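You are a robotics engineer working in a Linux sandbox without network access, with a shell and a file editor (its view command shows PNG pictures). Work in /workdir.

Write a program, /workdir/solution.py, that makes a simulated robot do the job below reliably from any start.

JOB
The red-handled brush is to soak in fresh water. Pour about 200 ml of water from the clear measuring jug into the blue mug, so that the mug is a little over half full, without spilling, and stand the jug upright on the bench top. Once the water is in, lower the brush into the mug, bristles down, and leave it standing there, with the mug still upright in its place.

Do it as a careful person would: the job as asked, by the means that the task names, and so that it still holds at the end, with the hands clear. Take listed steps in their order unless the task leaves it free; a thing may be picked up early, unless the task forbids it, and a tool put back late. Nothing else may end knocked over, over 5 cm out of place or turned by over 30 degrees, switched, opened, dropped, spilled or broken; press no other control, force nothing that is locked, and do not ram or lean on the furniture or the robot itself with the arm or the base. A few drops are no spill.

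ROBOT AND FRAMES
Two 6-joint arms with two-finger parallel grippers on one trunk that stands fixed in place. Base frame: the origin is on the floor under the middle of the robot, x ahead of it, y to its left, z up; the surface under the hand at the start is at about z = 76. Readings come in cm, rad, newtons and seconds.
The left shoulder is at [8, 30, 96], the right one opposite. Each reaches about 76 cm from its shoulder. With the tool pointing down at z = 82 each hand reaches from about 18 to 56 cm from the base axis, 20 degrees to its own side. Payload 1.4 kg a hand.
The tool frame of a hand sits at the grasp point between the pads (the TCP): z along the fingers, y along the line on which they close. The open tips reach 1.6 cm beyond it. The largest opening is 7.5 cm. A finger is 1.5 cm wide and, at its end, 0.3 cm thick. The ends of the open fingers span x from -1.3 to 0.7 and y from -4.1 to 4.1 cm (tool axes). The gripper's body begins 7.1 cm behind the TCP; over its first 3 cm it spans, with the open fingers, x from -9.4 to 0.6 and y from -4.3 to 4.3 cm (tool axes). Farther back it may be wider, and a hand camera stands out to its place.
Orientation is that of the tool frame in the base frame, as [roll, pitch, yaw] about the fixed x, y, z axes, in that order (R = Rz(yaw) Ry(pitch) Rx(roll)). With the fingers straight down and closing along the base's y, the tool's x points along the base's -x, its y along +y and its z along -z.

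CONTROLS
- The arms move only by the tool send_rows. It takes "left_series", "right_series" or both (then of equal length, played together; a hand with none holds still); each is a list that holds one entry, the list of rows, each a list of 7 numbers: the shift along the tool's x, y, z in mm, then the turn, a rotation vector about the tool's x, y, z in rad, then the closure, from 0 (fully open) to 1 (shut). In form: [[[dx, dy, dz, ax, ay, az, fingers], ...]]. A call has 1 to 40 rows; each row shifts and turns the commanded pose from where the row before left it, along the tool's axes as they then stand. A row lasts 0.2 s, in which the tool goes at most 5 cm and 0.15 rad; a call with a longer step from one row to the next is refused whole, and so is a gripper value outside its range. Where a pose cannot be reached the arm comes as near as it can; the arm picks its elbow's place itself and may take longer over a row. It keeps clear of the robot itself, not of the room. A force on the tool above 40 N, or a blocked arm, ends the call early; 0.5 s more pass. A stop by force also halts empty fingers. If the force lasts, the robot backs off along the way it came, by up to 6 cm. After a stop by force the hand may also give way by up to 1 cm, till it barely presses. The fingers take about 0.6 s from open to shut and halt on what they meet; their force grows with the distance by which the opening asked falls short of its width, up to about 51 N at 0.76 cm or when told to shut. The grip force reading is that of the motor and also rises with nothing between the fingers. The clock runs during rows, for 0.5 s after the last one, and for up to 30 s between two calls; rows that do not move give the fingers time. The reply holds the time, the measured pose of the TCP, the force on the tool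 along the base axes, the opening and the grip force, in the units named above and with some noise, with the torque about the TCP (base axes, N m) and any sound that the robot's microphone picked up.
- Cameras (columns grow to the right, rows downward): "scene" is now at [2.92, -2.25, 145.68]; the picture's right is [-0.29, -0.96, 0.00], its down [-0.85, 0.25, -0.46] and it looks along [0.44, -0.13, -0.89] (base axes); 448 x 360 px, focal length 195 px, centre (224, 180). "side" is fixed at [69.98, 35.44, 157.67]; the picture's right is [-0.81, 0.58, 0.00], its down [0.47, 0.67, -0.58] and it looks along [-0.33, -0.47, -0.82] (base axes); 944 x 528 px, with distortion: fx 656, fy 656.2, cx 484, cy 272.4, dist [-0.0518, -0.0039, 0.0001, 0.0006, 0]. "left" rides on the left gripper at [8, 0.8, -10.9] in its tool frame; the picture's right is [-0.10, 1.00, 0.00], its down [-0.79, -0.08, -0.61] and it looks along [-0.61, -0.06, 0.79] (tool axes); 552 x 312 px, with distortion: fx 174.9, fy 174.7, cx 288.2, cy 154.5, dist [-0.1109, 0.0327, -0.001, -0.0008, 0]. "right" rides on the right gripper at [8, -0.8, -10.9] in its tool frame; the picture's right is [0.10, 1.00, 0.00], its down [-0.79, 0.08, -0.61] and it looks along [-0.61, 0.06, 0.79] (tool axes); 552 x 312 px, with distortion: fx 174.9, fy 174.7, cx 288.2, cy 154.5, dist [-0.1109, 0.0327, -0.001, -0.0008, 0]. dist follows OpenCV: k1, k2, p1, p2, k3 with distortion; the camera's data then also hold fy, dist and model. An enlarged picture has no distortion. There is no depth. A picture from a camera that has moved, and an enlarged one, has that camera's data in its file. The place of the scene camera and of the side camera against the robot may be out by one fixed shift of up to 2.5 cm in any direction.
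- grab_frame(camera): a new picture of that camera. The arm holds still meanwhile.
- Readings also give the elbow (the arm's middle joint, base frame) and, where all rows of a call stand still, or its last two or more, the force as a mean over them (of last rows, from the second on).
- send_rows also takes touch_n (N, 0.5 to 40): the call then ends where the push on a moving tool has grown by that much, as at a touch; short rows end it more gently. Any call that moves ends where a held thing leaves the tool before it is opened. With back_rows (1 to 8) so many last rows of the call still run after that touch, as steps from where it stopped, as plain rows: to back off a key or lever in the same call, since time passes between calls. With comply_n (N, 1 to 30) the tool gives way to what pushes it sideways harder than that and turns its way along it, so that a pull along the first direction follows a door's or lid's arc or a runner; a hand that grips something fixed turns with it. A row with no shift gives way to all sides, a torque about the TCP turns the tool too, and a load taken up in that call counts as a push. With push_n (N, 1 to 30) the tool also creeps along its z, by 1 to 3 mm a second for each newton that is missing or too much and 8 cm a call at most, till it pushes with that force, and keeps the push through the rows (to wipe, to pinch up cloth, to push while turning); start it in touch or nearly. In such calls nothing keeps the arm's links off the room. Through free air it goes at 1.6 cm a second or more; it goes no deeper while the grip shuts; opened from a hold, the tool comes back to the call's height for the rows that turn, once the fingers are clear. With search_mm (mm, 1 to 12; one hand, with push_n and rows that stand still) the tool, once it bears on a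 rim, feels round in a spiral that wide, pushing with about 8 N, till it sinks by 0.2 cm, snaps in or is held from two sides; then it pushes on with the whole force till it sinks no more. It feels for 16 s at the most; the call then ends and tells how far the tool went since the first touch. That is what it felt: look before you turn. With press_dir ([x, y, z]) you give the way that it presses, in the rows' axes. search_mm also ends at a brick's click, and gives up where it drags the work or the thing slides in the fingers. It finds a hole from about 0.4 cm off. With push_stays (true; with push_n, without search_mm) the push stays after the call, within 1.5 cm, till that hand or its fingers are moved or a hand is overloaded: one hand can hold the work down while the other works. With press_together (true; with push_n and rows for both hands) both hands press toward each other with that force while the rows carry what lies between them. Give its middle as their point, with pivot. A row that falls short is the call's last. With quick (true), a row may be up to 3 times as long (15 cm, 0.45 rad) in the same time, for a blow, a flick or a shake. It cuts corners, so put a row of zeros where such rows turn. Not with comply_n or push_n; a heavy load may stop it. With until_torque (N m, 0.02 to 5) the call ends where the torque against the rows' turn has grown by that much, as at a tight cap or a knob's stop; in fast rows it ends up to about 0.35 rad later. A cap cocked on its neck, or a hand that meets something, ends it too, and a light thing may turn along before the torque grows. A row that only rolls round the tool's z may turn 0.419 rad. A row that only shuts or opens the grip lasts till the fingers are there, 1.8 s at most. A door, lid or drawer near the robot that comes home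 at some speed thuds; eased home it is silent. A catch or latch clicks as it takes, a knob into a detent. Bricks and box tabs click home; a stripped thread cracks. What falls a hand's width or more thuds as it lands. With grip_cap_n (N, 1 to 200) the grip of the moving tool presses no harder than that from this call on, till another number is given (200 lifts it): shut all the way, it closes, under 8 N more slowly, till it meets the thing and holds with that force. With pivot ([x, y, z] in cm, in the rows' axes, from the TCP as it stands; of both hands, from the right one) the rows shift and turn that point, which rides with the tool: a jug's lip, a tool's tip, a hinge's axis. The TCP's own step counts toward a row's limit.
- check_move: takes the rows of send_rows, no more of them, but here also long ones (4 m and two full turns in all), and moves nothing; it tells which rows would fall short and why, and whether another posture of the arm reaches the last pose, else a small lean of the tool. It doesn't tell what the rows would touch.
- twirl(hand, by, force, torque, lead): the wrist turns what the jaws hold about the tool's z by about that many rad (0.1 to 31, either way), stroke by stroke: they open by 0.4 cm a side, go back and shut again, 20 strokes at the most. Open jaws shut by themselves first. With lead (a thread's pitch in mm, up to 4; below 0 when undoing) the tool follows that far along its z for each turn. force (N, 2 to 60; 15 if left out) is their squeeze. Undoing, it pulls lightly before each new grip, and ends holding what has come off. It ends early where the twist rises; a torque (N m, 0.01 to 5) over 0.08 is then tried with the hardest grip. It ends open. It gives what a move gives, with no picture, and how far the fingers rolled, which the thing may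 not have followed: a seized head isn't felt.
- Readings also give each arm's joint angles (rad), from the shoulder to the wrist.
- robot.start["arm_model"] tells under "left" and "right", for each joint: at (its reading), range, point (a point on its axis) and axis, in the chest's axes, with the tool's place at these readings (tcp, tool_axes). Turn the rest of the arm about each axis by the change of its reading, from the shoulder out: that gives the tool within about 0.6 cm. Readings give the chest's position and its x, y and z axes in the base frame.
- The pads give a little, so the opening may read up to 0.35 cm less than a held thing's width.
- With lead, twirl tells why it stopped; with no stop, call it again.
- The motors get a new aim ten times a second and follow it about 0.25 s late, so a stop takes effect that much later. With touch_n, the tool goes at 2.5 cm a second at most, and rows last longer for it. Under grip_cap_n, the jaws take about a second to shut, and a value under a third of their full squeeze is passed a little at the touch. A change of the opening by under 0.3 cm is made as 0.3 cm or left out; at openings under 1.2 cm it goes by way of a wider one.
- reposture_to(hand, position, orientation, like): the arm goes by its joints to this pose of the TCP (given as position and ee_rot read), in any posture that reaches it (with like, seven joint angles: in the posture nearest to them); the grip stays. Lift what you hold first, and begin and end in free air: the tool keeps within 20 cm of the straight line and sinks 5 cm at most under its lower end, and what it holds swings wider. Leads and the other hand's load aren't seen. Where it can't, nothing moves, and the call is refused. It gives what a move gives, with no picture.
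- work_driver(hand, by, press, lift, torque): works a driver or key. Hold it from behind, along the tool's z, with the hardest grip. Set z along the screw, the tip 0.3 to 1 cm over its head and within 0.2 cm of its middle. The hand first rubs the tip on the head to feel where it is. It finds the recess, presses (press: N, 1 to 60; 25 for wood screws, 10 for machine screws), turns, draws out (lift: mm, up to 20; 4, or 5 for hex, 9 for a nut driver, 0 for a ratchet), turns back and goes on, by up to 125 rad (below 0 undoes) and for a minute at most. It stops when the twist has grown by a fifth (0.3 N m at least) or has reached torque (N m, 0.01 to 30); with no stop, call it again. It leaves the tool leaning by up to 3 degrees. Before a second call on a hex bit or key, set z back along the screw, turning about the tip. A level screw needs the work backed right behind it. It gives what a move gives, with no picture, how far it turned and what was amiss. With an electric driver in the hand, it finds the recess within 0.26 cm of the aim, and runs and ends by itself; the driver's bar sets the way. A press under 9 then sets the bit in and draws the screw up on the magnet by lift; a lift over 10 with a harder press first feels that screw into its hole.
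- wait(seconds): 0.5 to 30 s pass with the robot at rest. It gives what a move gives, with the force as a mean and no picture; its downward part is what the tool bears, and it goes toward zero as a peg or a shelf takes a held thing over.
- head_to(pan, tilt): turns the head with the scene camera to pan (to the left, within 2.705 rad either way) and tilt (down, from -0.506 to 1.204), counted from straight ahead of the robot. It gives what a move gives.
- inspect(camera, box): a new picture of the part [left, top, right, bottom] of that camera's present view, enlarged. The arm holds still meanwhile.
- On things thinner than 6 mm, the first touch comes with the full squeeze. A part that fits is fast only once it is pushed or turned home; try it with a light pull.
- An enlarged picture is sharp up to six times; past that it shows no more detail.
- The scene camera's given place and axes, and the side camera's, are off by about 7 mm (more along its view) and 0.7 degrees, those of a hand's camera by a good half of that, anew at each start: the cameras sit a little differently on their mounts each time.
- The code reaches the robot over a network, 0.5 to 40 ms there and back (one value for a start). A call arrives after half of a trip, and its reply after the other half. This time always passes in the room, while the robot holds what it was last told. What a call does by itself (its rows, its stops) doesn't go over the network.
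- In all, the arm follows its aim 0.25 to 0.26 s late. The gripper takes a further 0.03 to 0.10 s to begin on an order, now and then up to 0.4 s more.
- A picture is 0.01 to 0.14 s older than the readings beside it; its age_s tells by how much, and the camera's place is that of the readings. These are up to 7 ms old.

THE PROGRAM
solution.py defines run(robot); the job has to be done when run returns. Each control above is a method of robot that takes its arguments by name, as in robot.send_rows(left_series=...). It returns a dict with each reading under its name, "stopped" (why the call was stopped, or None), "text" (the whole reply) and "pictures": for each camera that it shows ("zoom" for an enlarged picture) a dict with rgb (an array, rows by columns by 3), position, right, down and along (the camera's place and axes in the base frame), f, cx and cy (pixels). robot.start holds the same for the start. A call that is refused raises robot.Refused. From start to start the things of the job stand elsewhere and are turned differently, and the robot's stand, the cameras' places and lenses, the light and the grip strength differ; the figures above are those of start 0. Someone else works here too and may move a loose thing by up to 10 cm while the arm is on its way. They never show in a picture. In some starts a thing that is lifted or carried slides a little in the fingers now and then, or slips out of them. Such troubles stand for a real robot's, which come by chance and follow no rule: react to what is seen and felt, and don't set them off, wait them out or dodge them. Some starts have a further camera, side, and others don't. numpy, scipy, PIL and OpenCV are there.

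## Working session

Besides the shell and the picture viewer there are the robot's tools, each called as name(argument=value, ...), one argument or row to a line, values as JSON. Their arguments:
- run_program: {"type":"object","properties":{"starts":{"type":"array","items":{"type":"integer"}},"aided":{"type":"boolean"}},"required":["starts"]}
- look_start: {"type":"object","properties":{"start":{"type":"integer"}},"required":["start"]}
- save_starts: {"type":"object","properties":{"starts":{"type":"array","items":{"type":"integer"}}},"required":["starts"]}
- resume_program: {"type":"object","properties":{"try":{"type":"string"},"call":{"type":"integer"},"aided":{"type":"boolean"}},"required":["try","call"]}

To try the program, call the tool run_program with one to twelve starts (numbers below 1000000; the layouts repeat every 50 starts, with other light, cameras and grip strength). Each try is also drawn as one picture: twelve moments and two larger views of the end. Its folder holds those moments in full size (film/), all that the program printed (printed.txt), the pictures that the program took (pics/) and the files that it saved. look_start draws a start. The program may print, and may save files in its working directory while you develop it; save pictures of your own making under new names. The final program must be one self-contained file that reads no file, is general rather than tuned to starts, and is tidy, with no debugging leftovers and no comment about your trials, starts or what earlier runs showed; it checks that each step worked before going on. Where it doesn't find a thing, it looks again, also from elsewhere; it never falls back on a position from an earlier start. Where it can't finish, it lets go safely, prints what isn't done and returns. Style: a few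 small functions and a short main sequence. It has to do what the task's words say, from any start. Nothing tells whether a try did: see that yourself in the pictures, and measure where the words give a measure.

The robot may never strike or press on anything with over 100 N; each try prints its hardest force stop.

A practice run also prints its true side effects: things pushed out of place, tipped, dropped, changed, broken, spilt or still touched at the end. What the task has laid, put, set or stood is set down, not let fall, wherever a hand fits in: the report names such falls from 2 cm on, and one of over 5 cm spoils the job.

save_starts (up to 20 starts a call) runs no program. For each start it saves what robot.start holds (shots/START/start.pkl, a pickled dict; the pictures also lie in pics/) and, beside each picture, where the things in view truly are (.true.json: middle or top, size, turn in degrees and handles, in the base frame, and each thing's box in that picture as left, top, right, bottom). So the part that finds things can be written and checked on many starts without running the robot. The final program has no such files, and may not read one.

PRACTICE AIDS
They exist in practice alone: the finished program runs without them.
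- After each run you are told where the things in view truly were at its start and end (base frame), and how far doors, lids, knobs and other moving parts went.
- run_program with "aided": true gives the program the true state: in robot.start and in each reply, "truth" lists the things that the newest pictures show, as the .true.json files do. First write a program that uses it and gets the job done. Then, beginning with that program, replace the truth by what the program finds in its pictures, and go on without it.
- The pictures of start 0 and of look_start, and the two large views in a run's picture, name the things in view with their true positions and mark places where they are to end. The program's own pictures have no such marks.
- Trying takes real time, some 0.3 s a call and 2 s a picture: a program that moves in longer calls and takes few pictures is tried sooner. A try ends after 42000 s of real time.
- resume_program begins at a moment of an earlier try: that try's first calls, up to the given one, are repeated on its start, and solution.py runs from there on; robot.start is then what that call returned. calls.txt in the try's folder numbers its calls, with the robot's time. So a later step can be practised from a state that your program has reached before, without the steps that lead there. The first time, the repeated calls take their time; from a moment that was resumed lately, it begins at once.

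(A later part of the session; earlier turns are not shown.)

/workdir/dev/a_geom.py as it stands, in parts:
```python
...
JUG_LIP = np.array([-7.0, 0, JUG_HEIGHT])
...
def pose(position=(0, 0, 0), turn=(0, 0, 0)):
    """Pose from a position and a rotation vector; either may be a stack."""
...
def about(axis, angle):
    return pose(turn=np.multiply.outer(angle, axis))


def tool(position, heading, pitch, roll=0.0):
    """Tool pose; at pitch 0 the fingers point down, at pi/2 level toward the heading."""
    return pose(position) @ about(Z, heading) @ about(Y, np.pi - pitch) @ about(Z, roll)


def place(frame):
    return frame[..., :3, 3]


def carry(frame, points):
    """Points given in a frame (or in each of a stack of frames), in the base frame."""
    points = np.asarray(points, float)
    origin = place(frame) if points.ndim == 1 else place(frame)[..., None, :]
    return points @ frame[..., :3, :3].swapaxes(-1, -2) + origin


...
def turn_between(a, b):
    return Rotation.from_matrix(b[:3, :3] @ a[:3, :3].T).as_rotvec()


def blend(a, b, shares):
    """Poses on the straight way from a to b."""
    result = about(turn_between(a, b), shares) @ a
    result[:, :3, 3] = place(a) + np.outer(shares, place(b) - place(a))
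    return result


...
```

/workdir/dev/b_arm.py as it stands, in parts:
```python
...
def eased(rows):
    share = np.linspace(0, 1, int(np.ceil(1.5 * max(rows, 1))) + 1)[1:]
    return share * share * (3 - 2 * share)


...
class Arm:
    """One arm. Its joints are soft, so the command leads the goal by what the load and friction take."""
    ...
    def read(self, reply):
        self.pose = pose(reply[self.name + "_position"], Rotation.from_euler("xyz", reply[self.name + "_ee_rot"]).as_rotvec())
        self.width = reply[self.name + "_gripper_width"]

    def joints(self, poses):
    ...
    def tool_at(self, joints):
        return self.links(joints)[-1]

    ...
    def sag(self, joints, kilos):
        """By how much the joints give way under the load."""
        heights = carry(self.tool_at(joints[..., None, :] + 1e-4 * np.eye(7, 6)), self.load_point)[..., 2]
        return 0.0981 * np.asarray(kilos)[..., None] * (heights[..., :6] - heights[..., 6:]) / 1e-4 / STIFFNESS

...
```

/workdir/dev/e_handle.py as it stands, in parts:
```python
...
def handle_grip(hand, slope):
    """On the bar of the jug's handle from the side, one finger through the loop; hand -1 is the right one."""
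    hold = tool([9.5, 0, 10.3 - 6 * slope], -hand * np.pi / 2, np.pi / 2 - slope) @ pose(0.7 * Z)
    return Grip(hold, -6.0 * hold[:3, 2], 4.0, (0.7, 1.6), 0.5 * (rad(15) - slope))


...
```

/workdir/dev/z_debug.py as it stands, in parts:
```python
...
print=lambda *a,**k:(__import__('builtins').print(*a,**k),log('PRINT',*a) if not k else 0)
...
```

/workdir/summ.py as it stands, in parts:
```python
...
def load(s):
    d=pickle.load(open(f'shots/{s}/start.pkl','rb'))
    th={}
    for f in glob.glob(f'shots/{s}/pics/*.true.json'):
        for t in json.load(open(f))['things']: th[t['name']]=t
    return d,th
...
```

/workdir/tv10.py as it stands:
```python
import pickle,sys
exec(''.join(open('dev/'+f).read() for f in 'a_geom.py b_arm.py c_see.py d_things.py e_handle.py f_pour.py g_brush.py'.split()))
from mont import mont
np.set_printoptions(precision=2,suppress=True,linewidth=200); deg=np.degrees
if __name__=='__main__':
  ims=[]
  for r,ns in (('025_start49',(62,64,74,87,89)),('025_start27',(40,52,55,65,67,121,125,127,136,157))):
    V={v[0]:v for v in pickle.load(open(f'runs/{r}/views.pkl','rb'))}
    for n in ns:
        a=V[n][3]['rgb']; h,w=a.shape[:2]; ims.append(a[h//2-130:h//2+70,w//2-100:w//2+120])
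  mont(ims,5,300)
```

```bash
cd /workdir; echo 7; cut -c1-160 runs/026_start7/log.txt | sed -n '1,32p'; echo 48; cut -c1-150 runs/026_start48/log.txt | grep -v "confirm\|check mug\|TROUBLE\|PRINT" | sed -n '1,34p'
```

```text
7
 14   30 offset [-1.1  0.4 -1.3]
 16   30 check mug s0.74 (72.5 8.6 76.0 -175) true-est pt [-0.8 -0.1 -0. ] rot [ -0.  -0. -13.] tilt 0
 18   30 check jug s0.57 (49.4 -25.0 76.0 -143) true-est pt [ 0.2  0.2 -0.1] rot [ 0. -0.  1.] tilt 0
 18   30 level 7.00
 19   30 mug 0 ml t 30.1 
 19   30 pour plan side1/5 85
 19   30 shift right rim-131/25 [10.6 11.   0. ] 84
 23   38 confirm jug s0.58 share 1.00 true-est pt [ 0.2  0.2 -0.1]
 26   41 confirm jug s0.67 share 0.84 true-est pt [ 0.2  0.2 -0.1]
 28   45 held jug rim-131/25 w0.43 err [ 0.  -0.1 -0. ] true-est pt [ 0.  -0.2  0.1] rot [ 1.  0. -4.] tilt 1
 30   48 held jug rim-131/25 w0.43 err [-0. -0. -0.] true-est pt [-0.  -0.2 -0. ] rot [ 0.  0. -4.] tilt 0
 40   70 check mug s0.74 (72.5 8.6 76.0 -175) true-est pt [-0.8 -0.1 -0. ] rot [ -0.  -0. -13.] tilt 0
 42   70 check jug s0.66 (60.1 -14.7 76.0 -67) true-est pt [-0.1  0.2 -0.1] rot [-0. -0. -0.] tilt 0
 42   70 level 6.95
 43   70 mug 0 ml t 70.0 
 43   70 pour plan side1/5 85
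 47   80 confirm jug s0.48 share 1.20 true-est pt [-0.1  0.2 -0.1]
 50   84 confirm jug s0.47 share 1.12 true-est pt [-0.1  0.2 -0.1]
 52   87 held jug side1/5 w0.97 err [-0.2 -0.1 -0.4] true-est pt [-0.   0.1  0.5] rot [-0.  0.  2.] tilt 1
 54   90 held jug side1/5 w0.97 err [0.1 0.1 0.3] true-est pt [-0.8 -0.1  0.1] rot [ 1. -0.  4.] tilt 1
 56   94 confirm mug s0.59 share 1.00 true-est pt [-0.8 -0.1 -0. ]
 57   94 inhand s0.37 w0.97 tilt 3.2 lead 7.5 err [0.1 0.1 0.5] true-est pt [ 0.5  0.1 -1. ] rot [-1. -0.  2.] tilt 4 rel [  1.  -11.5   7.3]
 57   94 held jug side1/5 w0.97 err [0.1 0.1 0.5] true-est pt [-1.1  0.  -0.8] rot [ 3. -0.  5.] tilt 4
 60  102 inhand s0.33 w0.97 tilt 34.1 lead 7.1 err [-0.  -0.1  0.1] true-est pt [ 0.9  0.1 -1.3] rot [1. 1. 1.] tilt 33 rel [ 1.9 -2.4  5.9]
 60  102 held jug side1/5 w0.97 err [-0.  -0.1  0.1] true-est pt [-0.1 -0.3 -1.3] rot [-1. -1.  5.] tilt 33
 61  102 confirm mug s0.59 share 1.00 true-est pt [-0.8 -0.1 -0. ]
 62  104 STOPPED stopped in row 4 (right hand): the arm was blocked; the commanded pose is now the measured one
 62  104 PRINT Step failed: the right arm stopped short: stopped in row 4 (right hand): the arm was blocked; the commanded pose is now the measured one.
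 73  129 check mug s0.74 (72.5 8.8 76.0 -175) true-est pt [-0.7 -0.1 -0. ] rot [ -0.  -0. -13.] tilt 0
 75  129 check jug s0.57 (60.2 -14.8 76.0 -52) true-est pt [-0.   0.3 -0.1] rot [-0. -0. -2.] tilt 0
 75  129 level 6.95
 76  129 mug 0 ml t 129.1 
48
 14   31 offset [-1.7 -0.4 -0.9]
 18   31 check jug s0.68 (52.4 -17.5 76.0 -141) true-est pt [ 0.1  0.2 -0.1] rot [ 0. -0.  1.] tilt 0
 18   31 level 6.95
 19   31 mug 0 ml t 30.7 
 19   31 pour plan side1/15 100
 28   48 held jug side1/15 w0.96 err [0.7 0.5 0.9] true-est pt [ 1.   0.  -2.1] rot [-2. -6.  6.] tilt 2
 30   51 held jug side1/15 w0.96 err [-0.1 -0.1 -0.1] true-est pt [ 1.1 -0.1 -2.8] rot [-4. -7.  6.] tilt 8
 33   56 inhand s0.44 w0.96 tilt 5.5 lead 6.1 err [-0.1 -0.1  0.1] true-est pt [ 1.2 -0.4 -1.3] rot [-1.  1.  2.] tilt 5 rel [  3.6 -11.4   5.1]
 33   56 held jug side1/15 w0.96 err [-0.1 -0.1  0.1] true-est pt [ 0.8  0.2 -2.4] rot [-4. -3.  5.] tilt 5
 36   64 inhand s0.43 w0.96 tilt 34.0 lead 7.1 err [-0.  -0.2 -0.4] true-est pt [ 1.4 -0.1 -1.6] rot [-0. -0.  2.] tilt 34 rel [ 1.6 -2.6  7.5]
 36   64 held jug side1/15 w0.96 err [-0.  -0.2 -0.4] true-est pt [ 0.3 -0.7 -2.9] rot [-1. -5.  7.] tilt 34
 38   66 STOPPED stopped in row 4 (right hand): the arm was blocked; the commanded pose is now the measured one
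 43   81 TEXT right hand out of reach, approached as far as the arm can: row 1 (row 1: the arm can't take that pose from this posture; short by 0.0 cm
 50   89 check jug s0.60 (54.0 -19.1 76.0 -127) true-est pt [ 0.   0.3 -0.1] rot [ 0. -0.  0.] tilt 0
 50   89 level 6.90
 51   89 mug 0 ml t 89.2 
 51   89 pour plan side1/15 100
 60  105 held jug side1/15 w0.99 err [0.6 0.3 0.9] true-est pt [ 1.   0.4 -2. ] rot [-3. -6.  7.] tilt 3
 62  109 held jug side1/15 w0.96 err [-0.  -0.1 -0.1] true-est pt [ 1.2  0.2 -2.8] rot [-2. -8.  5.] tilt 8
 65  113 inhand s0.43 w0.96 tilt 6.0 lead 7.5 err [-0.4 -0.5 -0.1] true-est pt [ 0.7 -0.3 -1.1] rot [-1.  1.  4.] tilt 6 rel [  4.3 -11.5   5.3]
 65  113 held jug side1/15 w0.96 err [-0.4 -0.5 -0.1] true-est pt [ 1.   0.4 -2.2] rot [-4. -4.  5.] tilt 6
 66  119 STOPPED stopped in row 26 (right hand): the arm was blocked; the commanded pose is now the measured one
 79  144 check jug s0.57 (56.2 -20.3 76.0 -124) true-est pt [-0.   0.3 -0.1] rot [ 0. -0.  1.] tilt 0
 79  144 level 6.90
 80  144 mug 0 ml t 144.3 
 80  144 pour plan side1/15 100
 89  160 held jug side1/15 w0.96 err [0.5 0.4 0.9] true-est pt [ 1.3  0.3 -2. ] rot [-3. -6.  6.] tilt 3
 91  164 held jug side1/15 w0.96 err [-0.1 -0.1 -0.1] true-est pt [ 1.3  0.1 -2.7] rot [-3. -7.  5.] tilt 8
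 94  168 inhand s0.43 w0.96 tilt 5.6 lead 5.7 err [-0.1 -0.   0.4] true-est pt [ 1.  -0.3 -1.3] rot [-1.  1.  3.] tilt 6 rel [  4.5 -11.1   5.8]
 94  168 held jug side1/15 w0.96 err [-0.1 -0.   0.4] true-est pt [ 1.1  0.4 -2.2] rot [-4. -4.  5.] tilt 6
 96  176 STOPPED stopped in row 3 (right hand): the arm was blocked; the commanded pose is now the measured one
101  190 TEXT right hand out of reach, approached as far as the arm can: row 1 (row 1: the arm can't take that pose from this posture; short by 0.0 cm
108  198 check jug s0.60 (58.4 -21.8 76.0 -114) true-est pt [-0.3  0.3 -0.1] rot [ 0. -0.  2.] tilt 0
108  198 level 6.90
```

```bash
cd /workdir; cut -c1-175 runs/026_start0/log.txt | grep -v "check mug\|check jug\|confirm mug" | sed -n '1,62p'
```

```text
 14   31 offset [-1.6 -0.2  0.5]
 18   31 level 6.95
 19   31 mug 0 ml t 30.6 
 19   31 pour plan side1/15 100
 19   31 shift right rim-78/25 [13.2 -0.8  0. ] -96
 23   38 confirm jug s0.43 share 1.16 true-est pt [-0.   0.2 -0.1]
 26   42 confirm jug s0.38 share 1.12 true-est pt [-0.   0.2 -0.1]
 28   45 held jug rim-78/25 w0.41 err [ 0.3 -0.1  0. ] true-est pt [-0.2  0.2  0.3] rot [-1.  1.  0.] tilt 2
 30   49 held jug rim-78/25 w0.41 err [-0.1 -0.   0.1] true-est pt [-0.3  0.3  0.2] rot [-3.  1.  0.] tilt 3
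 42   72 level 6.85
 43   72 mug 0 ml t 72.2 
 43   72 pour plan side1/15 100
 47   82 confirm jug s0.48 share 1.19 true-est pt [-0.7  0.3 -0.1]
 50   85 confirm jug s0.43 share 1.13 true-est pt [-0.7  0.3 -0.1]
 52   89 held jug side1/15 w0.95 err [-0.2  0.1 -0.1] true-est pt [-0.3  0.1  0.1] rot [ 0. -0.  3.] tilt 0
 54   92 held jug side1/15 w0.97 err [-0.   0.1 -0.2] true-est pt [-0.3  0.1 -0.4] rot [-1. -1.  3.] tilt 1
 57   94 inhand s0.38 w0.97 tilt 2.0 lead 6.0 err [0.1 0.  0.3] true-est pt [ 0.5  0.  -0.9] rot [-1.  1.  2.] tilt 1 rel [  2.3 -11.7   7.3]
 57   94 held jug side1/15 w0.97 err [0.1 0.  0.3] true-est pt [-0.2  0.1 -0.5] rot [-0. -1.  2.] tilt 1
 60  102 inhand s0.42 w0.97 tilt 33.7 lead 6.7 err [-0.1  0.1 -0.3] true-est pt [ 0.3 -0.1 -1. ] rot [2. 0. 1.] tilt 33 rel [ 0.4 -2.5  5.8]
 60  102 held jug side1/15 w0.97 err [-0.1  0.1 -0.3] true-est pt [-0.8 -0.2 -0.7] rot [ 1. -1.  4.] tilt 33
 62  104 held jug side1/15 w0.97 err [ 0.   0.1 -0. ] true-est pt [-0.5 -0.  -0.8] rot [ 0. -1.  3.] tilt 33
 64  106 mug 0 ml t 105.5 tilt 53.1 lip [ 0.7 -0.5  3.1] lead 6.0
 64  106 held jug side1/15 w0.97 err [-0.  -0.1  0.3] true-est pt [-0.6 -0.  -0.8] rot [-0. -1.  4.] tilt 53
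 66  107 mug 0 ml t 106.8 tilt 54.9 lip [ 0.9 -0.8  2.8] lead 6.2
 66  107 held jug side1/15 w0.97 err [-0.1 -0.1  0. ] true-est pt [-0.3 -0.2 -0.7] rot [-2. -1.  4.] tilt 55
 68  108 mug 74 ml t 108.1 tilt 56.7 lip [ 1.2 -0.6  2.8] lead 6.1
 68  108 held jug side1/15 w0.97 err [-0.1 -0.1  0. ] true-est pt [ 0.1 -0.1 -0.7] rot [-5. -1.  3.] tilt 57
 70  109 mug 113 ml t 109.4 tilt 58.0 lip [ 0.9 -0.6  3.2] lead 5.7
 70  109 held jug side1/15 w0.95 err [-0.  -0.1  0.4] true-est pt [-0.5 -0.2 -0.8] rot [-0. -1.  4.] tilt 58
 72  111 mug 153 ml t 110.7 tilt 59.8 lip [ 1.  -0.5  3.1] lead 5.7
 72  111 held jug side1/15 w0.95 err [-0.   0.   0.4] true-est pt [-0.3 -0.1 -0.8] rot [-2. -2.  4.] tilt 60
 74  112 mug 183 ml t 112.0 tilt 60.7 lip [ 1.2 -0.7  3. ] lead 5.4
 87  136 level 4.80
 88  136 mug 192 ml t 135.5 
 88  136 PRINT The mug holds about 192 ml and the jug stands on the bench.
 94  136 check brush s0.78 (53.7 12.1 76.8 180) true-est pt [-0.7 -0.2 -0.1] rot [0. 0. 0.] tilt 0
 94  136 shift left x3 a30 +1 [-5.7  5.9  0. ] 72
 98  147 confirm brush s0.36 share 0.42 true-est pt [-0.7 -0.2 -0.1]
101  151 confirm brush s0.28 share 0.24 true-est pt [-0.7 -0.2 -0.1]
103  155 held brush x3 a30 +1 w5.06 err [ 0.1 -0.2  0.2] true-est pt [-0.8  0.5 -0.2] rot [ 0.  0. -1.] tilt 1
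105  159 held brush x3 a30 +1 w5.06 err [-0.3  0.1 -0.2] true-est pt [-0.8  0.3 -0.2] rot [-0. -0. -1.] tilt 1
119  180 check brush s0.75 (48.3 18.1 76.8 -110) true-est pt [-0.  -0.8 -0. ] rot [ 0. -0. -0.] tilt 0
123  189 confirm brush s0.65 share 0.91 true-est pt [-0.  -0.8 -0. ]
126  192 confirm brush s0.55 share 0.83 true-est pt [-0.  -0.8 -0. ]
128  196 held brush x-6 a0 +1 w2.99 err [ 0.1 -0.1  0.1] true-est pt [-0.  -0.8 -0.2] rot [-0.  0.  1.] tilt 0
130  200 held brush x-6 a0 +1 w2.99 err [-0.1 -0.   0. ] true-est pt [ 0.2 -0.9 -0.2] rot [-0. -0.  2.] tilt 1
136  212 inhand s0.42 w2.99 tilt 82.4 lead 1.0 err [-0.   0.1 -0.3] true-est pt [ 1.4  0.4 -1.4] rot [-0.  2. -3.] tilt 85 rel [-1.2  0.2  3.1]
139  215 inhand s0.49 w2.99 tilt 86.4 lead 1.2 err [ 0.   0.  -0.6] true-est pt [ 3.   0.8 -1.2] rot [-0.  5. -6.] tilt 92 rel [1.5 0.4 0.8]
142  218 inhand s0.49 w2.99 tilt 93.0 lead 0.8 err [ 0.2  0.  -0.3] true-est pt [ 1.8  0.8 -1.1] rot [-0.  2. -5.] tilt 95 rel [3.5 1.1 0.1]
145  223    down err [0.2 0.1 2.9] z 100.7 {'mug': [58.1, 1.5, 80.7], 'dusting brush': [61.8, 2.6, 96.4]}
148  226 inhand s0.45 w2.99 tilt 90.7 lead 1.2 err [0.1 0.  0.2] true-est pt [ 1.1  0.2 -1.4] rot [-0.  1. -2.] tilt 93 rel [1.9 0.9 2. ]
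151  229 inhand s0.47 w2.99 tilt 90.3 lead 0.6 err [-0.  -0.1  0.2] true-est pt [ 1.6  0.6 -1.3] rot [-0.  1. -3.] tilt 93 rel [1.5 0.  1.4]
154  232 inhand s0.55 w2.99 tilt 88.8 lead 0.4 err [-0.  -0.1  0.2] true-est pt [ 2.3  0.5 -1.3] rot [ 0.  3. -4.] tilt 93 rel [1.8 0.2 0.1]
157  237    down err [-0.1  0.1  2.9] z 100.6 {'mug': [58.1, 1.5, 80.7], 'dusting brush': [61.4, 1.9, 96.4]}
160  240 inhand s0.55 w2.99 tilt 90.2 lead 1.5 err [ 0.1  0.1 -0.1] true-est pt [ 1.3  0.2 -1.3] rot [ 0.  1. -2.] tilt 92 rel [1.8 0.3 1.5]
163  243 inhand s0.49 w2.99 tilt 89.8 lead 1.4 err [0.1 0.  0. ] true-est pt [ 1.8  0.7 -1.5] rot [ 0.  1. -4.] tilt 92 rel [1.4 0.1 1.2]
166  246 inhand s0.52 w2.99 tilt 89.3 lead 0.4 err [-0.1 -0.   0.1] true-est pt [ 2.3  0.7 -1.5] rot [ 0.  2. -5.] tilt 93 rel [ 1.9  0.7 -0. ]
169  251    down err [ 0.  -0.3  3.2] z 100.5 {'mug': [58.1, 1.5, 80.7], 'dusting brush': [62.1, 2.3, 96.5]}
170  253 PRINT Step failed: the brush catches on the mug's rim.
172  259    down err [ 0.1 -0.  -0.1] z 102.0 {'mug': [58.1, 1.5, 80.7], 'dusting brush': [48.5, 15.0, 95.3]}
183  280 in mug False s0.00
187  280 check brush s0.74 (47.8 17.9 76.8 -112) true-est pt [ 0.2 -0.5 -0.1] rot [0. 0. 0.] tilt 0
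```

```bash
cd /workdir; for f in e6 e7 e8; do echo "== $f"; cat dev/$f.py | cut -c1-220; done; ls -d runs/0{12,13,14,15,16,17,18,19,20,21,22}* | tr '\n' ' '; sed -n 30,40p runs/026_start48/calls.txt | cut -c1-200; cat tp2.py
```

```text
== e6
def sidegrip(gam,deep,z):
    d=np.array([0,np.cos(gam),-np.sin(gam)])
    return frame(d,[-1,0,0],np.array([9.62,0,z])+deep*d)
def jpose(r):
    j=tj(r); y=rad(j['yaw']); return pose(rot(UP,y),np.array([*j['centre'][:2],76])-1.55*az(y))
def run(robot):
    s=robot.start; sd=s['pictures']['side']
    R=LArm(robot,'right'); R.line(shift(R.cmd,[0,0,8]))
    R.des=R.cmd; first=True
    y0=tj(R.r)['yaw']
    cases={-76:((10,9.5),(15,8.5),(20,7.5)),-70:((20,8.5),(25,7.5),(30,7)),-69:((5,10),(12,9),(20,9.5))}[y0]
    for gam,z in cases:
        J=jpose(R.r); G=sidegrip(rad(gam),-1.5,z); R.bias=R.bias*0
        op=1-3./7.5
        pre=shift(J@G,-3*(J@G)[:3,2]); R.grip=op
        if first: R.joint(shift(pre,[-3,0,10])); first=False
        R.joint(pre); R.des=pre; R.fix(); R.go(J@G); R.fix()
        for deep in np.arange(-1.1,3,.4):
            R.go(J@sidegrip(rad(gam),deep,z))
            J2=jpose(R.r); mv=np.linalg.norm((J2-J)@[9.62,0,8,1])
            if mv>.25: break
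        Gm=inv(J2)@R.T; d=Gm[:3,2]; dd=Gm[1,3]/d[1]
        print('--- gam',gam,'z',z,'deep cmd %.1f moved %.2f'%(deep,mv),'meas deep %.2f z %.2f'%(dd,Gm[2,3]-dd*d[2]))
        R.close(1,grip_cap_n=200); J=jpose(R.r); G=inv(J)@R.T; R.des=R.T; R.com=(inv(G)@[-.5,0,4.5,1])[:3]
        R.bias=R.bias*0; R.ramp(.62); R.go(shift(J@G,[0,0,2])); show('lifted',R,G)
        for cap in (45,38,32,27,22,18,14):
            if R.width<.1: break
            R.send([R.cmd]*8,grip_cap_n=cap); Jr=R.T@inv(G); Jt=truepose(tj(R.r),Jr)
            e=deg(Rot.from_matrix(Jr[:3,:3].T@Jt[:3,:3]).as_rotvec())
            print(cap,'F',R.r['right_finger_force'],'w',R.width,'rot',e.round(0),'dz %.1f'%(Jt-Jr)[2,3])
            if abs(e[1])>4: break
        R.des=R.T; R.go(J@G); R.bias=R.bias*0; R.ramp(0); R.close(op,grip_cap_n=200); R.go(pre)
== e7
np.set_printoptions(precision=1,suppress=True,linewidth=200)
import pickle
def run(robot):
    f=open('log.txt','w')
    def P(*a): print(*a,file=f,flush=True)
    arm=Arm(robot,'right'); arm.closure=1.0; L=Arm(robot,'left')
    arm.kilos=0.66; hold=handle_grip(-1,rad(15)).hold; arm.load_point=carry(inv(hold),4.3*Z)
    keep=[]; s=arm.send; arm.send=lambda c:keep.append(c[-1]); arm.follow([arm.goal]); arm.send=s; arm.sent=pose([0,0,-.7])@keep[0]
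    def desc(a): return 'lead %.1f/%.3f'%(norm(place(a.sent)-place(a.pose)),norm(turn_between(a.pose,a.sent)))+' dq %s'%((a.joints(a.sent)-a.joints(a.pose))*100)
    eyes=Eyes(robot); eyes.offset=np.array([-1.5,-.6,-.1]); mug=pose([60.5,-3.6,76],rad(105)*Z)
    arm.move(pose([0,0,12])@arm.goal)
    for k,h in enumerate((100,85,70,55)):
        J=pose([0,0,1.5])@pouring(mug,rad(h),rad(30),rad(39))
        arm.swing(J@hold); P(h,desc(arm),'q',arm.joints(arm.pose),'slack %.2f'%arm.slack(arm.goal))
        eyes.look(carry(mug,13*Z),36)
        b,el,d=rad([(-70,55,32),(-50,55,32),(-80,45,32),(-60,65,30)][k][:2]).tolist()+[32]
        t=carry(mug,13*Z); ray=np.array([cos(b)*cos(el),sin(b)*cos(el),-sin(el)])
        G=tool([0,0,0],b,np.pi/2-el+rad(15)); G[:3,3]=t-d*ray-G[:3,:3]@[8,.8,-10.9]
        P('  left',place(G),'slack %.2f'%L.slack(G)); L.swing(G)
        robot.grab_frame(camera='left'); robot.inspect(camera='left',box=[150,10,426,166])
== e8
np.set_printoptions(precision=1,suppress=True,linewidth=200)
def run(robot):
    f=open('log.txt','w')
    def P(*a): print(*a,file=f,flush=True)
    for name in ('right','left'):
        arm=Arm(robot,name); arm.rise(100)
        for k,g in enumerate((tool([30,36*arm.side,108],0,.6),tool([58,16*arm.side,104],0,1.3))):
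            arm.swing(g); q=arm.joints(g); e={}
            for d in (1,-1):
                arm.swing(arm.tool_at(q-d*.08)); arm.swing(g); e[d]=(q-arm.joints(arm.pose))*100
            P(name,k,'band',(e[1]-e[-1])/2,'mid',(e[1]+e[-1])/2)
        if name=='right':
            for d in (.5,1,2,3,4,5,6,4,2,0):
                arm.follow([arm.tool_at(q+d/100)]*2); P('   ',d,(arm.joints(arm.pose)-q)*100)
        arm.park()
runs/012_start13 runs/012_start17 runs/012_start18 runs/012_start24 runs/012_start27 runs/012_start30 runs/012_start35 runs/012_start43 runs/013_start0 runs/013_start49 runs/014_start49 runs/015_start49 runs/016_start49 runs/017_start49 runs/018_start49 runs/019_start49 runs/020_start49 runs/021_start49 runs/022_start49 30 51.4 s send_rows
31 56.4 s send_rows
32 56.4 s inspect
33 56.6 s inspect
34 62.7 s send_rows
35 63.8 s send_rows
36 63.8 s inspect
37 64.2 s inspect
38 66.2 s send_rows
39 73.7 s send_rows
40 74.9 s send_rows
exec(open('dev/a_geom.py').read()+open('dev/b_arm.py').read()+open('dev/c_see.py').read()+open('dev/d_things.py').read()+open('dev/e_handle.py').read()+open('dev/f_pour.py').read())
import json,glob,pickle
np.set_printoptions(precision=1,suppress=True,linewidth=200)
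class R: start=pickle.load(open('shots/0/start.pkl','rb'))
arm=Arm(R,'right')
def lead(hands,hold,kilos=.62,band=0):
    lp=carry(inv(hold),4.3*Z); q=arm.joints(hands)
    h=carry(arm.tool_at(q[:,None]+1e-4*np.eye(7,6)),lp)[...,2]
    dq=.0981*kilos*(h[:,:6]-h[:,6:])/1e-4/STIFFNESS
    return norm(place(arm.tool_at(q+dq+band*np.array([0,-.018,-.015,-.01,0,0])))-place(hands),axis=-1)
for m in ((42,0),(50,-9),(50,10),(60,-4),(60,10),(66,0),(68,8),(72,-5),(72,5)):
    mug=pose([*m,76],rad(90)*Z); out=[]
    for a in (60,70,80,90,100,120):
        b=[]
        for g in POUR_GRIPS:
            H=pouring(mug,bearing(place(mug))+rad(a),np.linspace(0,1.05,8),.83)@g.hold
            b.append((arm.slack(H).min(),lead(H[:7],g.hold).max(),lead(H[:7],g.hold,band=1).max()))
        out.append('%3d: %5.2f %5.2f %4.1f %4.1f'%(a,b[0][0],b[1][0],b[0][1],b[0][2]))
    print(m,' | '.join(out))
```

```bash
cd /workdir; cat > dev/e9.py <<'EOF'
np.set_printoptions(precision=1,suppress=True,linewidth=200)
def run(robot):
    f=open('log.txt','w')
    def P(*a): print(*a,file=f,flush=True)
    arm=Arm(robot,'right'); arm.closure=1.0; hold=handle_grip(-1,rad(15)).hold
    arm.kilos=0.67; arm.load_point=carry(inv(hold),4.3*Z); q=arm.joints(arm.pose); arm.sent=arm.tool_at(q+arm.sag(q,arm.kilos))
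    NEAR=tool([52,-24,98],0.1,rad(75)); FAR=tool([73,-22,97],0.1,rad(75))
    def lead(): return norm(place(arm.sent)-place(arm.pose))
    def raw(cmds,**k):
        rows=[]
        for c in cmds:
            s=inv(arm.sent)@c; arm.sent=c; rows.append(np.r_[10*place(s),turn_between(np.eye(4),s),1].tolist())
        z=place(arm.pose)[2]; r=robot.send_rows(right_series=[rows],**k); arm.read(r); arm.t,dt=r['time'],r['time']-getattr(arm,'t',0)
        if r['stopped']:
            q=arm.joints(arm.pose); arm.sent=arm.tool_at(q+.8*arm.sag(q,arm.kilos)); return 'STOP[%s dz %.1f dt %.1f]'%(r['stopped'][11:58],place(arm.pose)[2]-z,dt)
        return '%.2f(%+.1f)'%(lead(),place(arm.pose)[2]-z)
    def cmd(g,k=1):
        q=arm.joints(g); return arm.tool_at(q+k*arm.sag(q,arm.kilos))
    def reset():
        raw(blend(arm.sent,cmd(NEAR),eased(10))); c=cmd(NEAR)
        r=robot.reposture_to(hand='right',position=place(c).tolist(),orientation=Rotation.from_matrix(c[:3,:3]).as_euler('xyz').tolist()); arm.read(r); arm.sent=c
        a='%.1f %s'%(lead(),r['stopped']); return a+' '+raw(blend(c,cmd(FAR,.75),eased(10)))
    def up(d): return pose(np.multiply.outer(d,Z))@arm.sent
    def steps(name,rows,**k):
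        o=[reset(),'|']
        for i in range(10):
            try: o.append(raw(up(np.array(rows)),**k))
            except robot.Refused as e: o.append(str(e)[:80]); break
            if 'STOP' in o[-1]: break
        P(name,*o)
    steps('single',[.4])
    steps('trail0',[.4,.4,.4])
    steps('hump',[1,2,2,2,2,2,.4])
    steps('quickhump',[2.5,.4])
    steps('quick',[.4],quick=True)
    steps('touch',[.4],touch_n=40)
    steps('comply',[.4],comply_n=30)
    steps('torque',[.4],until_torque=5)
    for rate,n in ((.2,30),(.5,16),(1,8)):
        o=reset(); d=rate*np.arange(1,n+1); P('ramp',rate,o,raw(up(np.r_[d,d[-1]-3])))
    reset(); c=up(5.0)
    r=robot.reposture_to(hand='right',position=place(c).tolist(),orientation=Rotation.from_matrix(c[:3,:3]).as_euler('xyz').tolist()); arm.read(r); arm.sent=c
    P('reposture',lead(),r['stopped'],r['text'][:200]); P('still',raw([c]*3)); P('down',raw(up(np.array([-.1]))))
EOF
./mk.sh a_geom.py b_arm.py c_see.py d_things.py e_handle.py f_pour.py e9.py
```

```text
(no output)
```

resume_program(
  try="026_start48",
  call=31,
)

```text
start 48: the program ran to its end; ended at 187 s after 57 calls; force stops 0; side effects: water jug is still touched; picture: runs/027_start48/film.png
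truly, at the start (base frame, cm): measuring jug middle [51.3, -18.3, 83.2], turned -141.0 degrees; mug middle [60.2, 2.4, 80.7], turned -74.0 degrees; wooden bench top top [78.0, 30.0, 76.0], turned -90.0 degrees; dusting brush middle [61.4, 13.5, 76.8], turned -177.0 degrees; insulating tape middle [64.0, -40.0, 76.9], turned -90.0 degrees; right bench drawer middle [55.4, -6.0, 63.6], slid to 0.0 (shut 0.0, open 34.0)
truly, at the end (base frame, cm): measuring jug middle [67.7, -16.2, 84.7], turned -84.0 degrees; mug middle [60.2, 2.4, 80.7], turned -74.0 degrees; wooden bench top top [78.0, 30.0, 76.0], turned -90.0 degrees; dusting brush middle [61.4, 13.5, 76.8], turned -177.0 degrees; insulating tape middle [64.0, -40.0, 76.9], turned -90.0 degrees; right bench drawer middle [55.4, -6.0, 63.6], slid to 0.0 (shut 0.0, open 34.0); grey fan plug middle [93.7, 11.5, 77.0], turned -110.0 degrees
truly, parts that move: right bench drawer slides from 0 (shut) to 340 (open) mm: 0 at the start, 0 to 0 on the way, 0 at the end
```

```bash
cd /workdir; cat runs/027*/log.txt
```

```text
single 6.8 None 7.67(-1.9) | 7.90(+0.1) 8.06(+0.2) 8.43(+0.0) STOP[row 1 (right hand): the arm was blocked; the co dz -5.2 dt 1.2]
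trail0 7.1 None 8.01(-2.0) | 8.09(+0.3) 8.32(+0.2) STOP[row 3 (right hand): the arm was blocked; the co dz -5.4 dt 1.6]
hump 7.5 None 8.06(-1.7) | STOP[row 7 (right hand): the arm was blocked; the co dz -5.5 dt 2.5]
quickhump 7.7 None 8.05(-1.5) | STOP[row 2 (right hand): the arm was blocked; the co dz -5.2 dt 1.4]
quick 7.7 None 8.06(-1.5) | STOP[row 1 (right hand): the arm was blocked; the co dz -5.9 dt 1.2]
touch 7.9 None 8.12(-1.4) | STOP[row 1 (right hand): the arm was blocked; the co dz -5.7 dt 1.3]
comply 7.7 None 8.01(-1.5) | STOP[row 1 (right hand): the arm was blocked; the co dz -5.9 dt 1.2]
torque 8.0 None 8.09(-1.3) | 8.02(+0.4) 8.46(-0.0) STOP[row 1 (right hand): the arm was blocked; the co dz -5.2 dt 1.2]
ramp 0.2 7.4 None 8.03(-1.8) STOP[row 31 (right hand): the arm was blocked; the c dz -3.8 dt 7.3]
ramp 0.5 7.8 None 7.98(-1.4) STOP[row 17 (right hand): the arm was blocked; the c dz -1.7 dt 4.4]
ramp 1 7.5 None 8.01(-1.6) STOP[row 9 (right hand): the arm was blocked; the co dz -2.0 dt 2.8]
reposture 9.48523449377674 None time: 184.6
left_position: [30.0, 36.03, 108.07]
left_ee_rot: [3.138, 0.6, -3.141]
left_wrist_force: [-1.1, 0.0, -1.2]
left_moment: [0.02, 0.03, 0.01]
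left_gripper_width: 0.0
left_finger_force: 40.7
l
still STOP[row 3 (right hand): the arm was blocked; the co dz -2.0 dt 2.4]
down 5.09(-0.0)
```

```bash
cd /workdir; python - <<'EOF'
s=open('dev/e9.py').read()
s=s[:s.index("    steps('single'")]+'''    def rep(c,like=False):
        z=place(arm.pose)[2]; k=dict(like=arm.q) if like else {}
        try: r=robot.reposture_to(hand='right',position=place(c).tolist(),orientation=Rotation.from_matrix(c[:3,:3]).as_euler('xyz').tolist(),**k)
        except robot.Refused as e: return 'REFUSED '+str(e)[:150]
        arm.read(r); arm.sent=c; arm.t,dt=r['time'],r['time']-arm.t; arm.q=r['right_joint angles']
        return '%.2f(%+.1f) dt %.1f %s %s'%(lead(),place(arm.pose)[2]-z,dt,r['stopped'],[l[:160] for l in r['text'].split('\\n') if not l.startswith(('left','right','time','chest','head'))])
    P(reset()); P('same',rep(arm.sent)); P('same',rep(arm.sent,True)); P('down1',rep(up(-1.),True)); P('down1',rep(up(-1.),True)); P('up.5',rep(up(.5),True)); P('up5',rep(up(5.),True))
    for a in (.025,.025,.3,-.35): P('roll',a,rep(arm.sent@about(Z,a),True))
    P('far',rep(pose([-12,0,0])@arm.sent,True)); P('down',rep(up(-3.),True)); P('same',rep(arm.sent,True))
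'''
open('dev/e10.py','w').write(s)
EOF
./mk.sh a_geom.py b_arm.py c_see.py d_things.py e_handle.py f_pour.py e10.py
```

```text
(no output)
```

resume_program(
  try="026_start48",
  call=31,
)

```text
start 48: the program ran to its end; ended at 75 s after 16 calls; force stops 0; side effects: water jug is still touched; picture: runs/028_start48/film.png
truly, at the start (base frame, cm): measuring jug middle [51.3, -18.3, 83.2], turned -141.0 degrees; mug middle [60.2, 2.4, 80.7], turned -74.0 degrees; wooden bench top top [78.0, 30.0, 76.0], turned -90.0 degrees; dusting brush middle [61.4, 13.5, 76.8], turned -177.0 degrees; insulating tape middle [64.0, -40.0, 76.9], turned -90.0 degrees; right bench drawer middle [55.4, -6.0, 63.6], slid to 0.0 (shut 0.0, open 34.0)
truly, at the end (base frame, cm): measuring jug middle [60.3, -14.9, 94.5], turned -79.0 degrees; mug middle [60.2, 2.4, 80.7], turned -74.0 degrees; wooden bench top top [78.0, 30.0, 76.0], turned -90.0 degrees; dusting brush middle [61.4, 13.5, 76.8], turned -177.0 degrees; insulating tape middle [64.0, -40.0, 76.9], turned -90.0 degrees; right bench drawer middle [55.4, -6.0, 63.6], slid to 0.0 (shut 0.0, open 34.0)
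truly, parts that move: right bench drawer slides from 0 (shut) to 340 (open) mm: 0 at the start, 0 to 0 on the way, 0 at the end
```

```bash
cd /workdir; cat runs/028*/log.txt
```

```text
6.7 None 7.73(-2.1)
same 7.64(+0.1) dt 0.7 None []
same 7.64(+0.0) dt 0.8 None []
down1 7.13(-0.5) dt 0.7 None []
down1 7.17(-1.0) dt 0.8 None []
up.5 7.62(+0.0) dt 0.7 None []
up5 9.84(+2.7) dt 0.8 None []
roll 0.025 9.79(+0.0) dt 0.8 None []
roll 0.025 9.89(-0.1) dt 0.7 None []
roll 0.3 9.52(+0.4) dt 0.8 None []
roll -0.35 9.88(-0.3) dt 0.9 None []
far 8.00(+1.9) dt 1.2 None []
down 6.15(-1.0) dt 0.8 None []
same 6.16(-0.0) dt 0.7 None []
```

```bash
cd /workdir; python - <<'EOF'
from tv10 import *
import glob
np.set_printoptions(precision=1)
for r in sorted(glob.glob('runs/02[56]_*')):
    D=pickle.load(open(r+'/data.pkl','rb')); B=[d for d in D if d['hold'][2,3]<3]; J=[d for d in D if d['hold'][2,3]>3]
    for name,L,pt in (('B',B[2:3]+B[11:30:9],[11,0,0]),('J',J[1:2],JUG_LIP)):
      for d in L:
        N=d['pose']@inv(d['hold']); g=place(d['hold']); E=d['pose']@inv(d['est'])
        print(r[5:],name,'pivot',carry(d['T'],g)-carry(N,g),'rot',deg(turn_between(N,d['T'])@N[:3,:3]).round(),'end nominal',carry(d['T'],pt)-carry(N,pt),'end est',carry(d['T'],pt)-carry(E,pt),'estrot',deg(turn_between(E,d['T'])@E[:3,:3]).round())
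EOF
for s in 27 10 38; do grep " ml \|down err\|TROUBLE\|confirm brush" runs/026_start$s/log.txt | cut -c1-130; done
```

```text
025_start27 B pivot [ 0.2  0.2 -0.3] rot [ 1. -2. -0.] end nominal [-0.3  0.7 -0.4] end est [ 0.5 -0.2 -0.4] estrot [-0.  1. -1.]
025_start27 J pivot [ 2.7 -0.4 -2.4] rot [-3. -4.  1.] end nominal [ 3.  -0.5 -3.6] end est [ 1.4 -0.5 -1.1] estrot [1. 1. 1.]
025_start49 B pivot [ 0.1  0.1 -0.5] rot [ 2. -2.  2.] end nominal [-0.6 -0.2 -0.5] end est [0.3 0.2 0.3] estrot [-0.  1.  0.]
025_start49 J pivot [ 0.7  0.1 -0.5] rot [-4. -7.  3.] end nominal [ 0.3 -0.4 -2.5] end est [ 1.2  0.3 -0.6] estrot [-0. -0.  0.]
026_start0 B pivot [ 0.6 -0.3 -1.5] rot [ 0. -5.  0.] end nominal [-0.6  0.5 -1.8] end est [ 1.8  0.8 -1.1] estrot [-0.  2. -5.]
026_start0 B pivot [ 0.8 -0.2 -1.5] rot [ 2. -2.  0.] end nominal [ 0.3 -0.1 -1.6] end est [ 1.2  0.3 -1.3] estrot [-0.  1. -2.]
026_start0 B pivot [ 0.5 -0.3 -1.2] rot [-2. -4.  2.] end nominal [-0.8 -0.2 -1.4] end est [ 3.6  0.7 -1.8] estrot [-0.  5. -6.]
026_start0 B pivot [ 0.6 -0.2 -1.3] rot [ 0. -5.  2.] end nominal [-1.1  0.2 -1.5] end est [ 2.1  1.4 -1.2] estrot [-0.  0. -6.]
026_start0 J pivot [ 0.4  0.2 -0.4] rot [ 2. -1.  4.] end nominal [-0.8 -0.2 -0.7] end est [ 0.3 -0.1 -1. ] estrot [2. 0. 1.]
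026_start10 B pivot [ 0.1 -0.  -0.7] rot [-1. -1. -0.] end nominal [-0.2  0.2 -0.8] end est [0.3 0.1 0.1] estrot [-0.  0.  0.]
026_start10 J pivot [ 1.1 -0.7 -0.2] rot [-2. -3.  1.] end nominal [ 1.  -0.9 -1.3] end est [ 1.3  0.1 -0.2] estrot [-0.  1.  1.]
026_start27 B pivot [ 0.2  0.1 -0.4] rot [-0. -2.  1.] end nominal [-0.4  0.4 -0.5] end est [ 0.3 -0.4 -0.3] estrot [ 0.  2. -0.]
026_start27 J pivot [ 0.9 -0.1 -1. ] rot [-4. -2.  8.] end nominal [-0.8 -1.  -1.6] end est [-0.2 -0.3 -0.1] estrot [2. 0. 2.]
026_start38 B pivot [ 0.1  0.2 -1.1] rot [0. 1. 2.] end nominal [ 0.1 -0.5 -1.1] end est [ 1.4 -0.2  0.3] estrot [-0.  3. -0.]
026_start38 J pivot [ 0.8 -0.3 -0.5] rot [-7. -1.  2.] end nominal [ 0.9 -0.4 -0.9] end est [ 1.1 -0.3  0.1] estrot [-7.  1.  1.]
026_start48 J pivot [ 2.1  0.2 -1.6] rot [-4. -5.  7.] end nominal [ 0.7 -0.5 -2.9] end est [ 1.4 -0.1 -1.6] estrot [-0. -0.  2.]
026_start7 J pivot [ 1.4 -0.2 -1.1] rot [-5. -1.  5.] end nominal [ 0.5 -0.3 -1.3] end est [ 0.9  0.1 -1.3] estrot [1. 1. 1.]
 19   30 mug 0 ml t 30.3 
 40   66 mug 0 ml t 65.8 tilt 53.6 lip [-0.4 -1.1  3.4] lead 6.4
 42   67 mug 0 ml t 67.0 tilt 54.9 lip [ 0.3 -1.   3.2] lead 6.6
 44   68 mug 86 ml t 68.3 tilt 57.0 lip [ 0.6 -0.9  3.2] lead 6.4
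 46   70 mug 119 ml t 69.5 tilt 59.1 lip [ 0.5 -1.1  3.1] lead 6.4
 48   71 mug 155 ml t 70.8 tilt 60.0 lip [ 0.6 -0.8  3.4] lead 6.1
 50   72 mug 191 ml t 72.0 tilt 60.9 lip [ 0.6 -1.   3.3] lead 5.8
 64   97 mug 195 ml t 97.3 
 64   97 PRINT The mug holds about 195 ml and the jug stands on the bench.
 74  108 confirm brush s0.54 share 0.39 true-est pt [-0.4  0.2 -0.1]
 77  111 confirm brush s0.66 share 0.13 true-est pt [-0.4  0.2 -0.1]
 96  143    down err [-0. -0. -0.] z 100.6 {'mug': [54.4, 0.4, 80.7], 'dusting brush': [53.5, -0.9, 94.2]}
 97  148    down err [ 0.  -0.1  0.4] z 93.7 {'mug': [54.4, 0.4, 80.7], 'dusting brush': [53.6, -1.0, 87.7]}
 19   30 mug 0 ml t 30.4 
 43   67 mug 0 ml t 67.4 
 64  101 mug 0 ml t 101.4 tilt 52.6 lip [-0.1 -1.2  4.7] lead 6.7
 66  103 mug 0 ml t 102.7 tilt 54.2 lip [ 0.6 -1.3  4.3] lead 6.4
 68  104 mug 0 ml t 104.0 tilt 55.9 lip [ 0.5 -1.4  4.1] lead 6.3
 70  105 mug 100 ml t 105.3 tilt 57.6 lip [ 0.4 -1.2  4. ] lead 6.1
 72  107 mug 140 ml t 106.7 tilt 58.9 lip [ 0.9 -1.4  4.3] lead 5.6
 74  108 mug 165 ml t 108.0 tilt 60.0 lip [ 0.9 -1.4  4.2] lead 5.6
 76  109 mug 191 ml t 109.2 tilt 60.9 lip [ 1.  -1.4  4.3] lead 5.5
 90  134 mug 199 ml t 133.6 
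 90  134 PRINT The mug holds about 199 ml and the jug stands on the bench.
100  144 confirm brush s0.91 share 0.54 true-est pt [ 0.4  0.2 -0. ]
103  148 confirm brush s0.59 share 0.41 true-est pt [ 0.4  0.2 -0. ]
125  187 confirm brush s0.00 share 0.04 true-est pt [-0.1  0.8 -0.1]
128  190 confirm brush s0.00 share 0.00 true-est pt [-0.1  0.8 -0.1]
147  224    down err [ 0.  -0.  -0.2] z 102.8 {'mug': [64.3, -5.2, 80.7], 'dusting brush': [65.6, -4.0, 94.4]}
148  228    down err [0.  0.  0.1] z 95.9 {'mug': [64.3, -5.2, 80.7], 'dusting brush': [65.6, -4.1, 87.8]}
 19   31 mug 0 ml t 30.6 
 40   65 mug 0 ml t 65.2 tilt 53.2 lip [ 0.2 -0.7  4.9] lead 6.0
 42   66 mug 0 ml t 66.5 tilt 54.5 lip [ 0.  -0.7  4.6] lead 6.1
 44   68 mug 0 ml t 67.9 tilt 56.0 lip [ 0.3 -0.6  4.5] lead 5.9
 46   69 mug 108 ml t 69.2 tilt 57.8 lip [ 0.8 -0.5  4.4] lead 5.7
 48   70 mug 145 ml t 70.5 tilt 59.0 lip [ 0.4 -0.5  4.3] lead 5.4
 50   72 mug 181 ml t 71.8 tilt 60.5 lip [ 1.4 -0.6  4. ] lead 5.2
 52   73 mug 199 ml t 73.1 tilt 61.2 lip [ 0.4 -0.6  4.1] lead 4.8
 66   98 mug 209 ml t 98.2 
 66   98 PRINT The mug holds about 209 ml and the jug stands on the bench.
 76  112 confirm brush s0.40 share 0.89 true-est pt [-0.3 -0.8 -0.1]
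 79  115 TROUBLE in confirm the brush is no longer where it was s0.21 share 0.81
 94  141 confirm brush s0.37 share 0.89 true-est pt [-0.3 -0.8 -0.1]
 97  144 TROUBLE in confirm the brush is no longer where it was s0.19 share 0.83
112  170 confirm brush s0.36 share 0.89 true-est pt [-0.3 -0.7 -0. ]
115  174 confirm brush s0.25 share 0.78 true-est pt [-0.3 -0.7 -0. ]
137  212 confirm brush s0.43 share 0.96 true-est pt [-0.  -0.8 -0. ]
140  215 confirm brush s0.40 share 0.89 true-est pt [-0.  -0.8 -0. ]
159  247    down err [-0.  -0.2 -0.1] z 101.8 {'mug': [70.5, 1.4, 80.7], 'dusting brush': [70.2, 3.0, 94.6]}
160  251    down err [-0.  -0.2  0.3] z 94.9 {'mug': [70.5, 1.4, 80.7], 'dusting brush': [70.2, 3.0, 88.2]}
```

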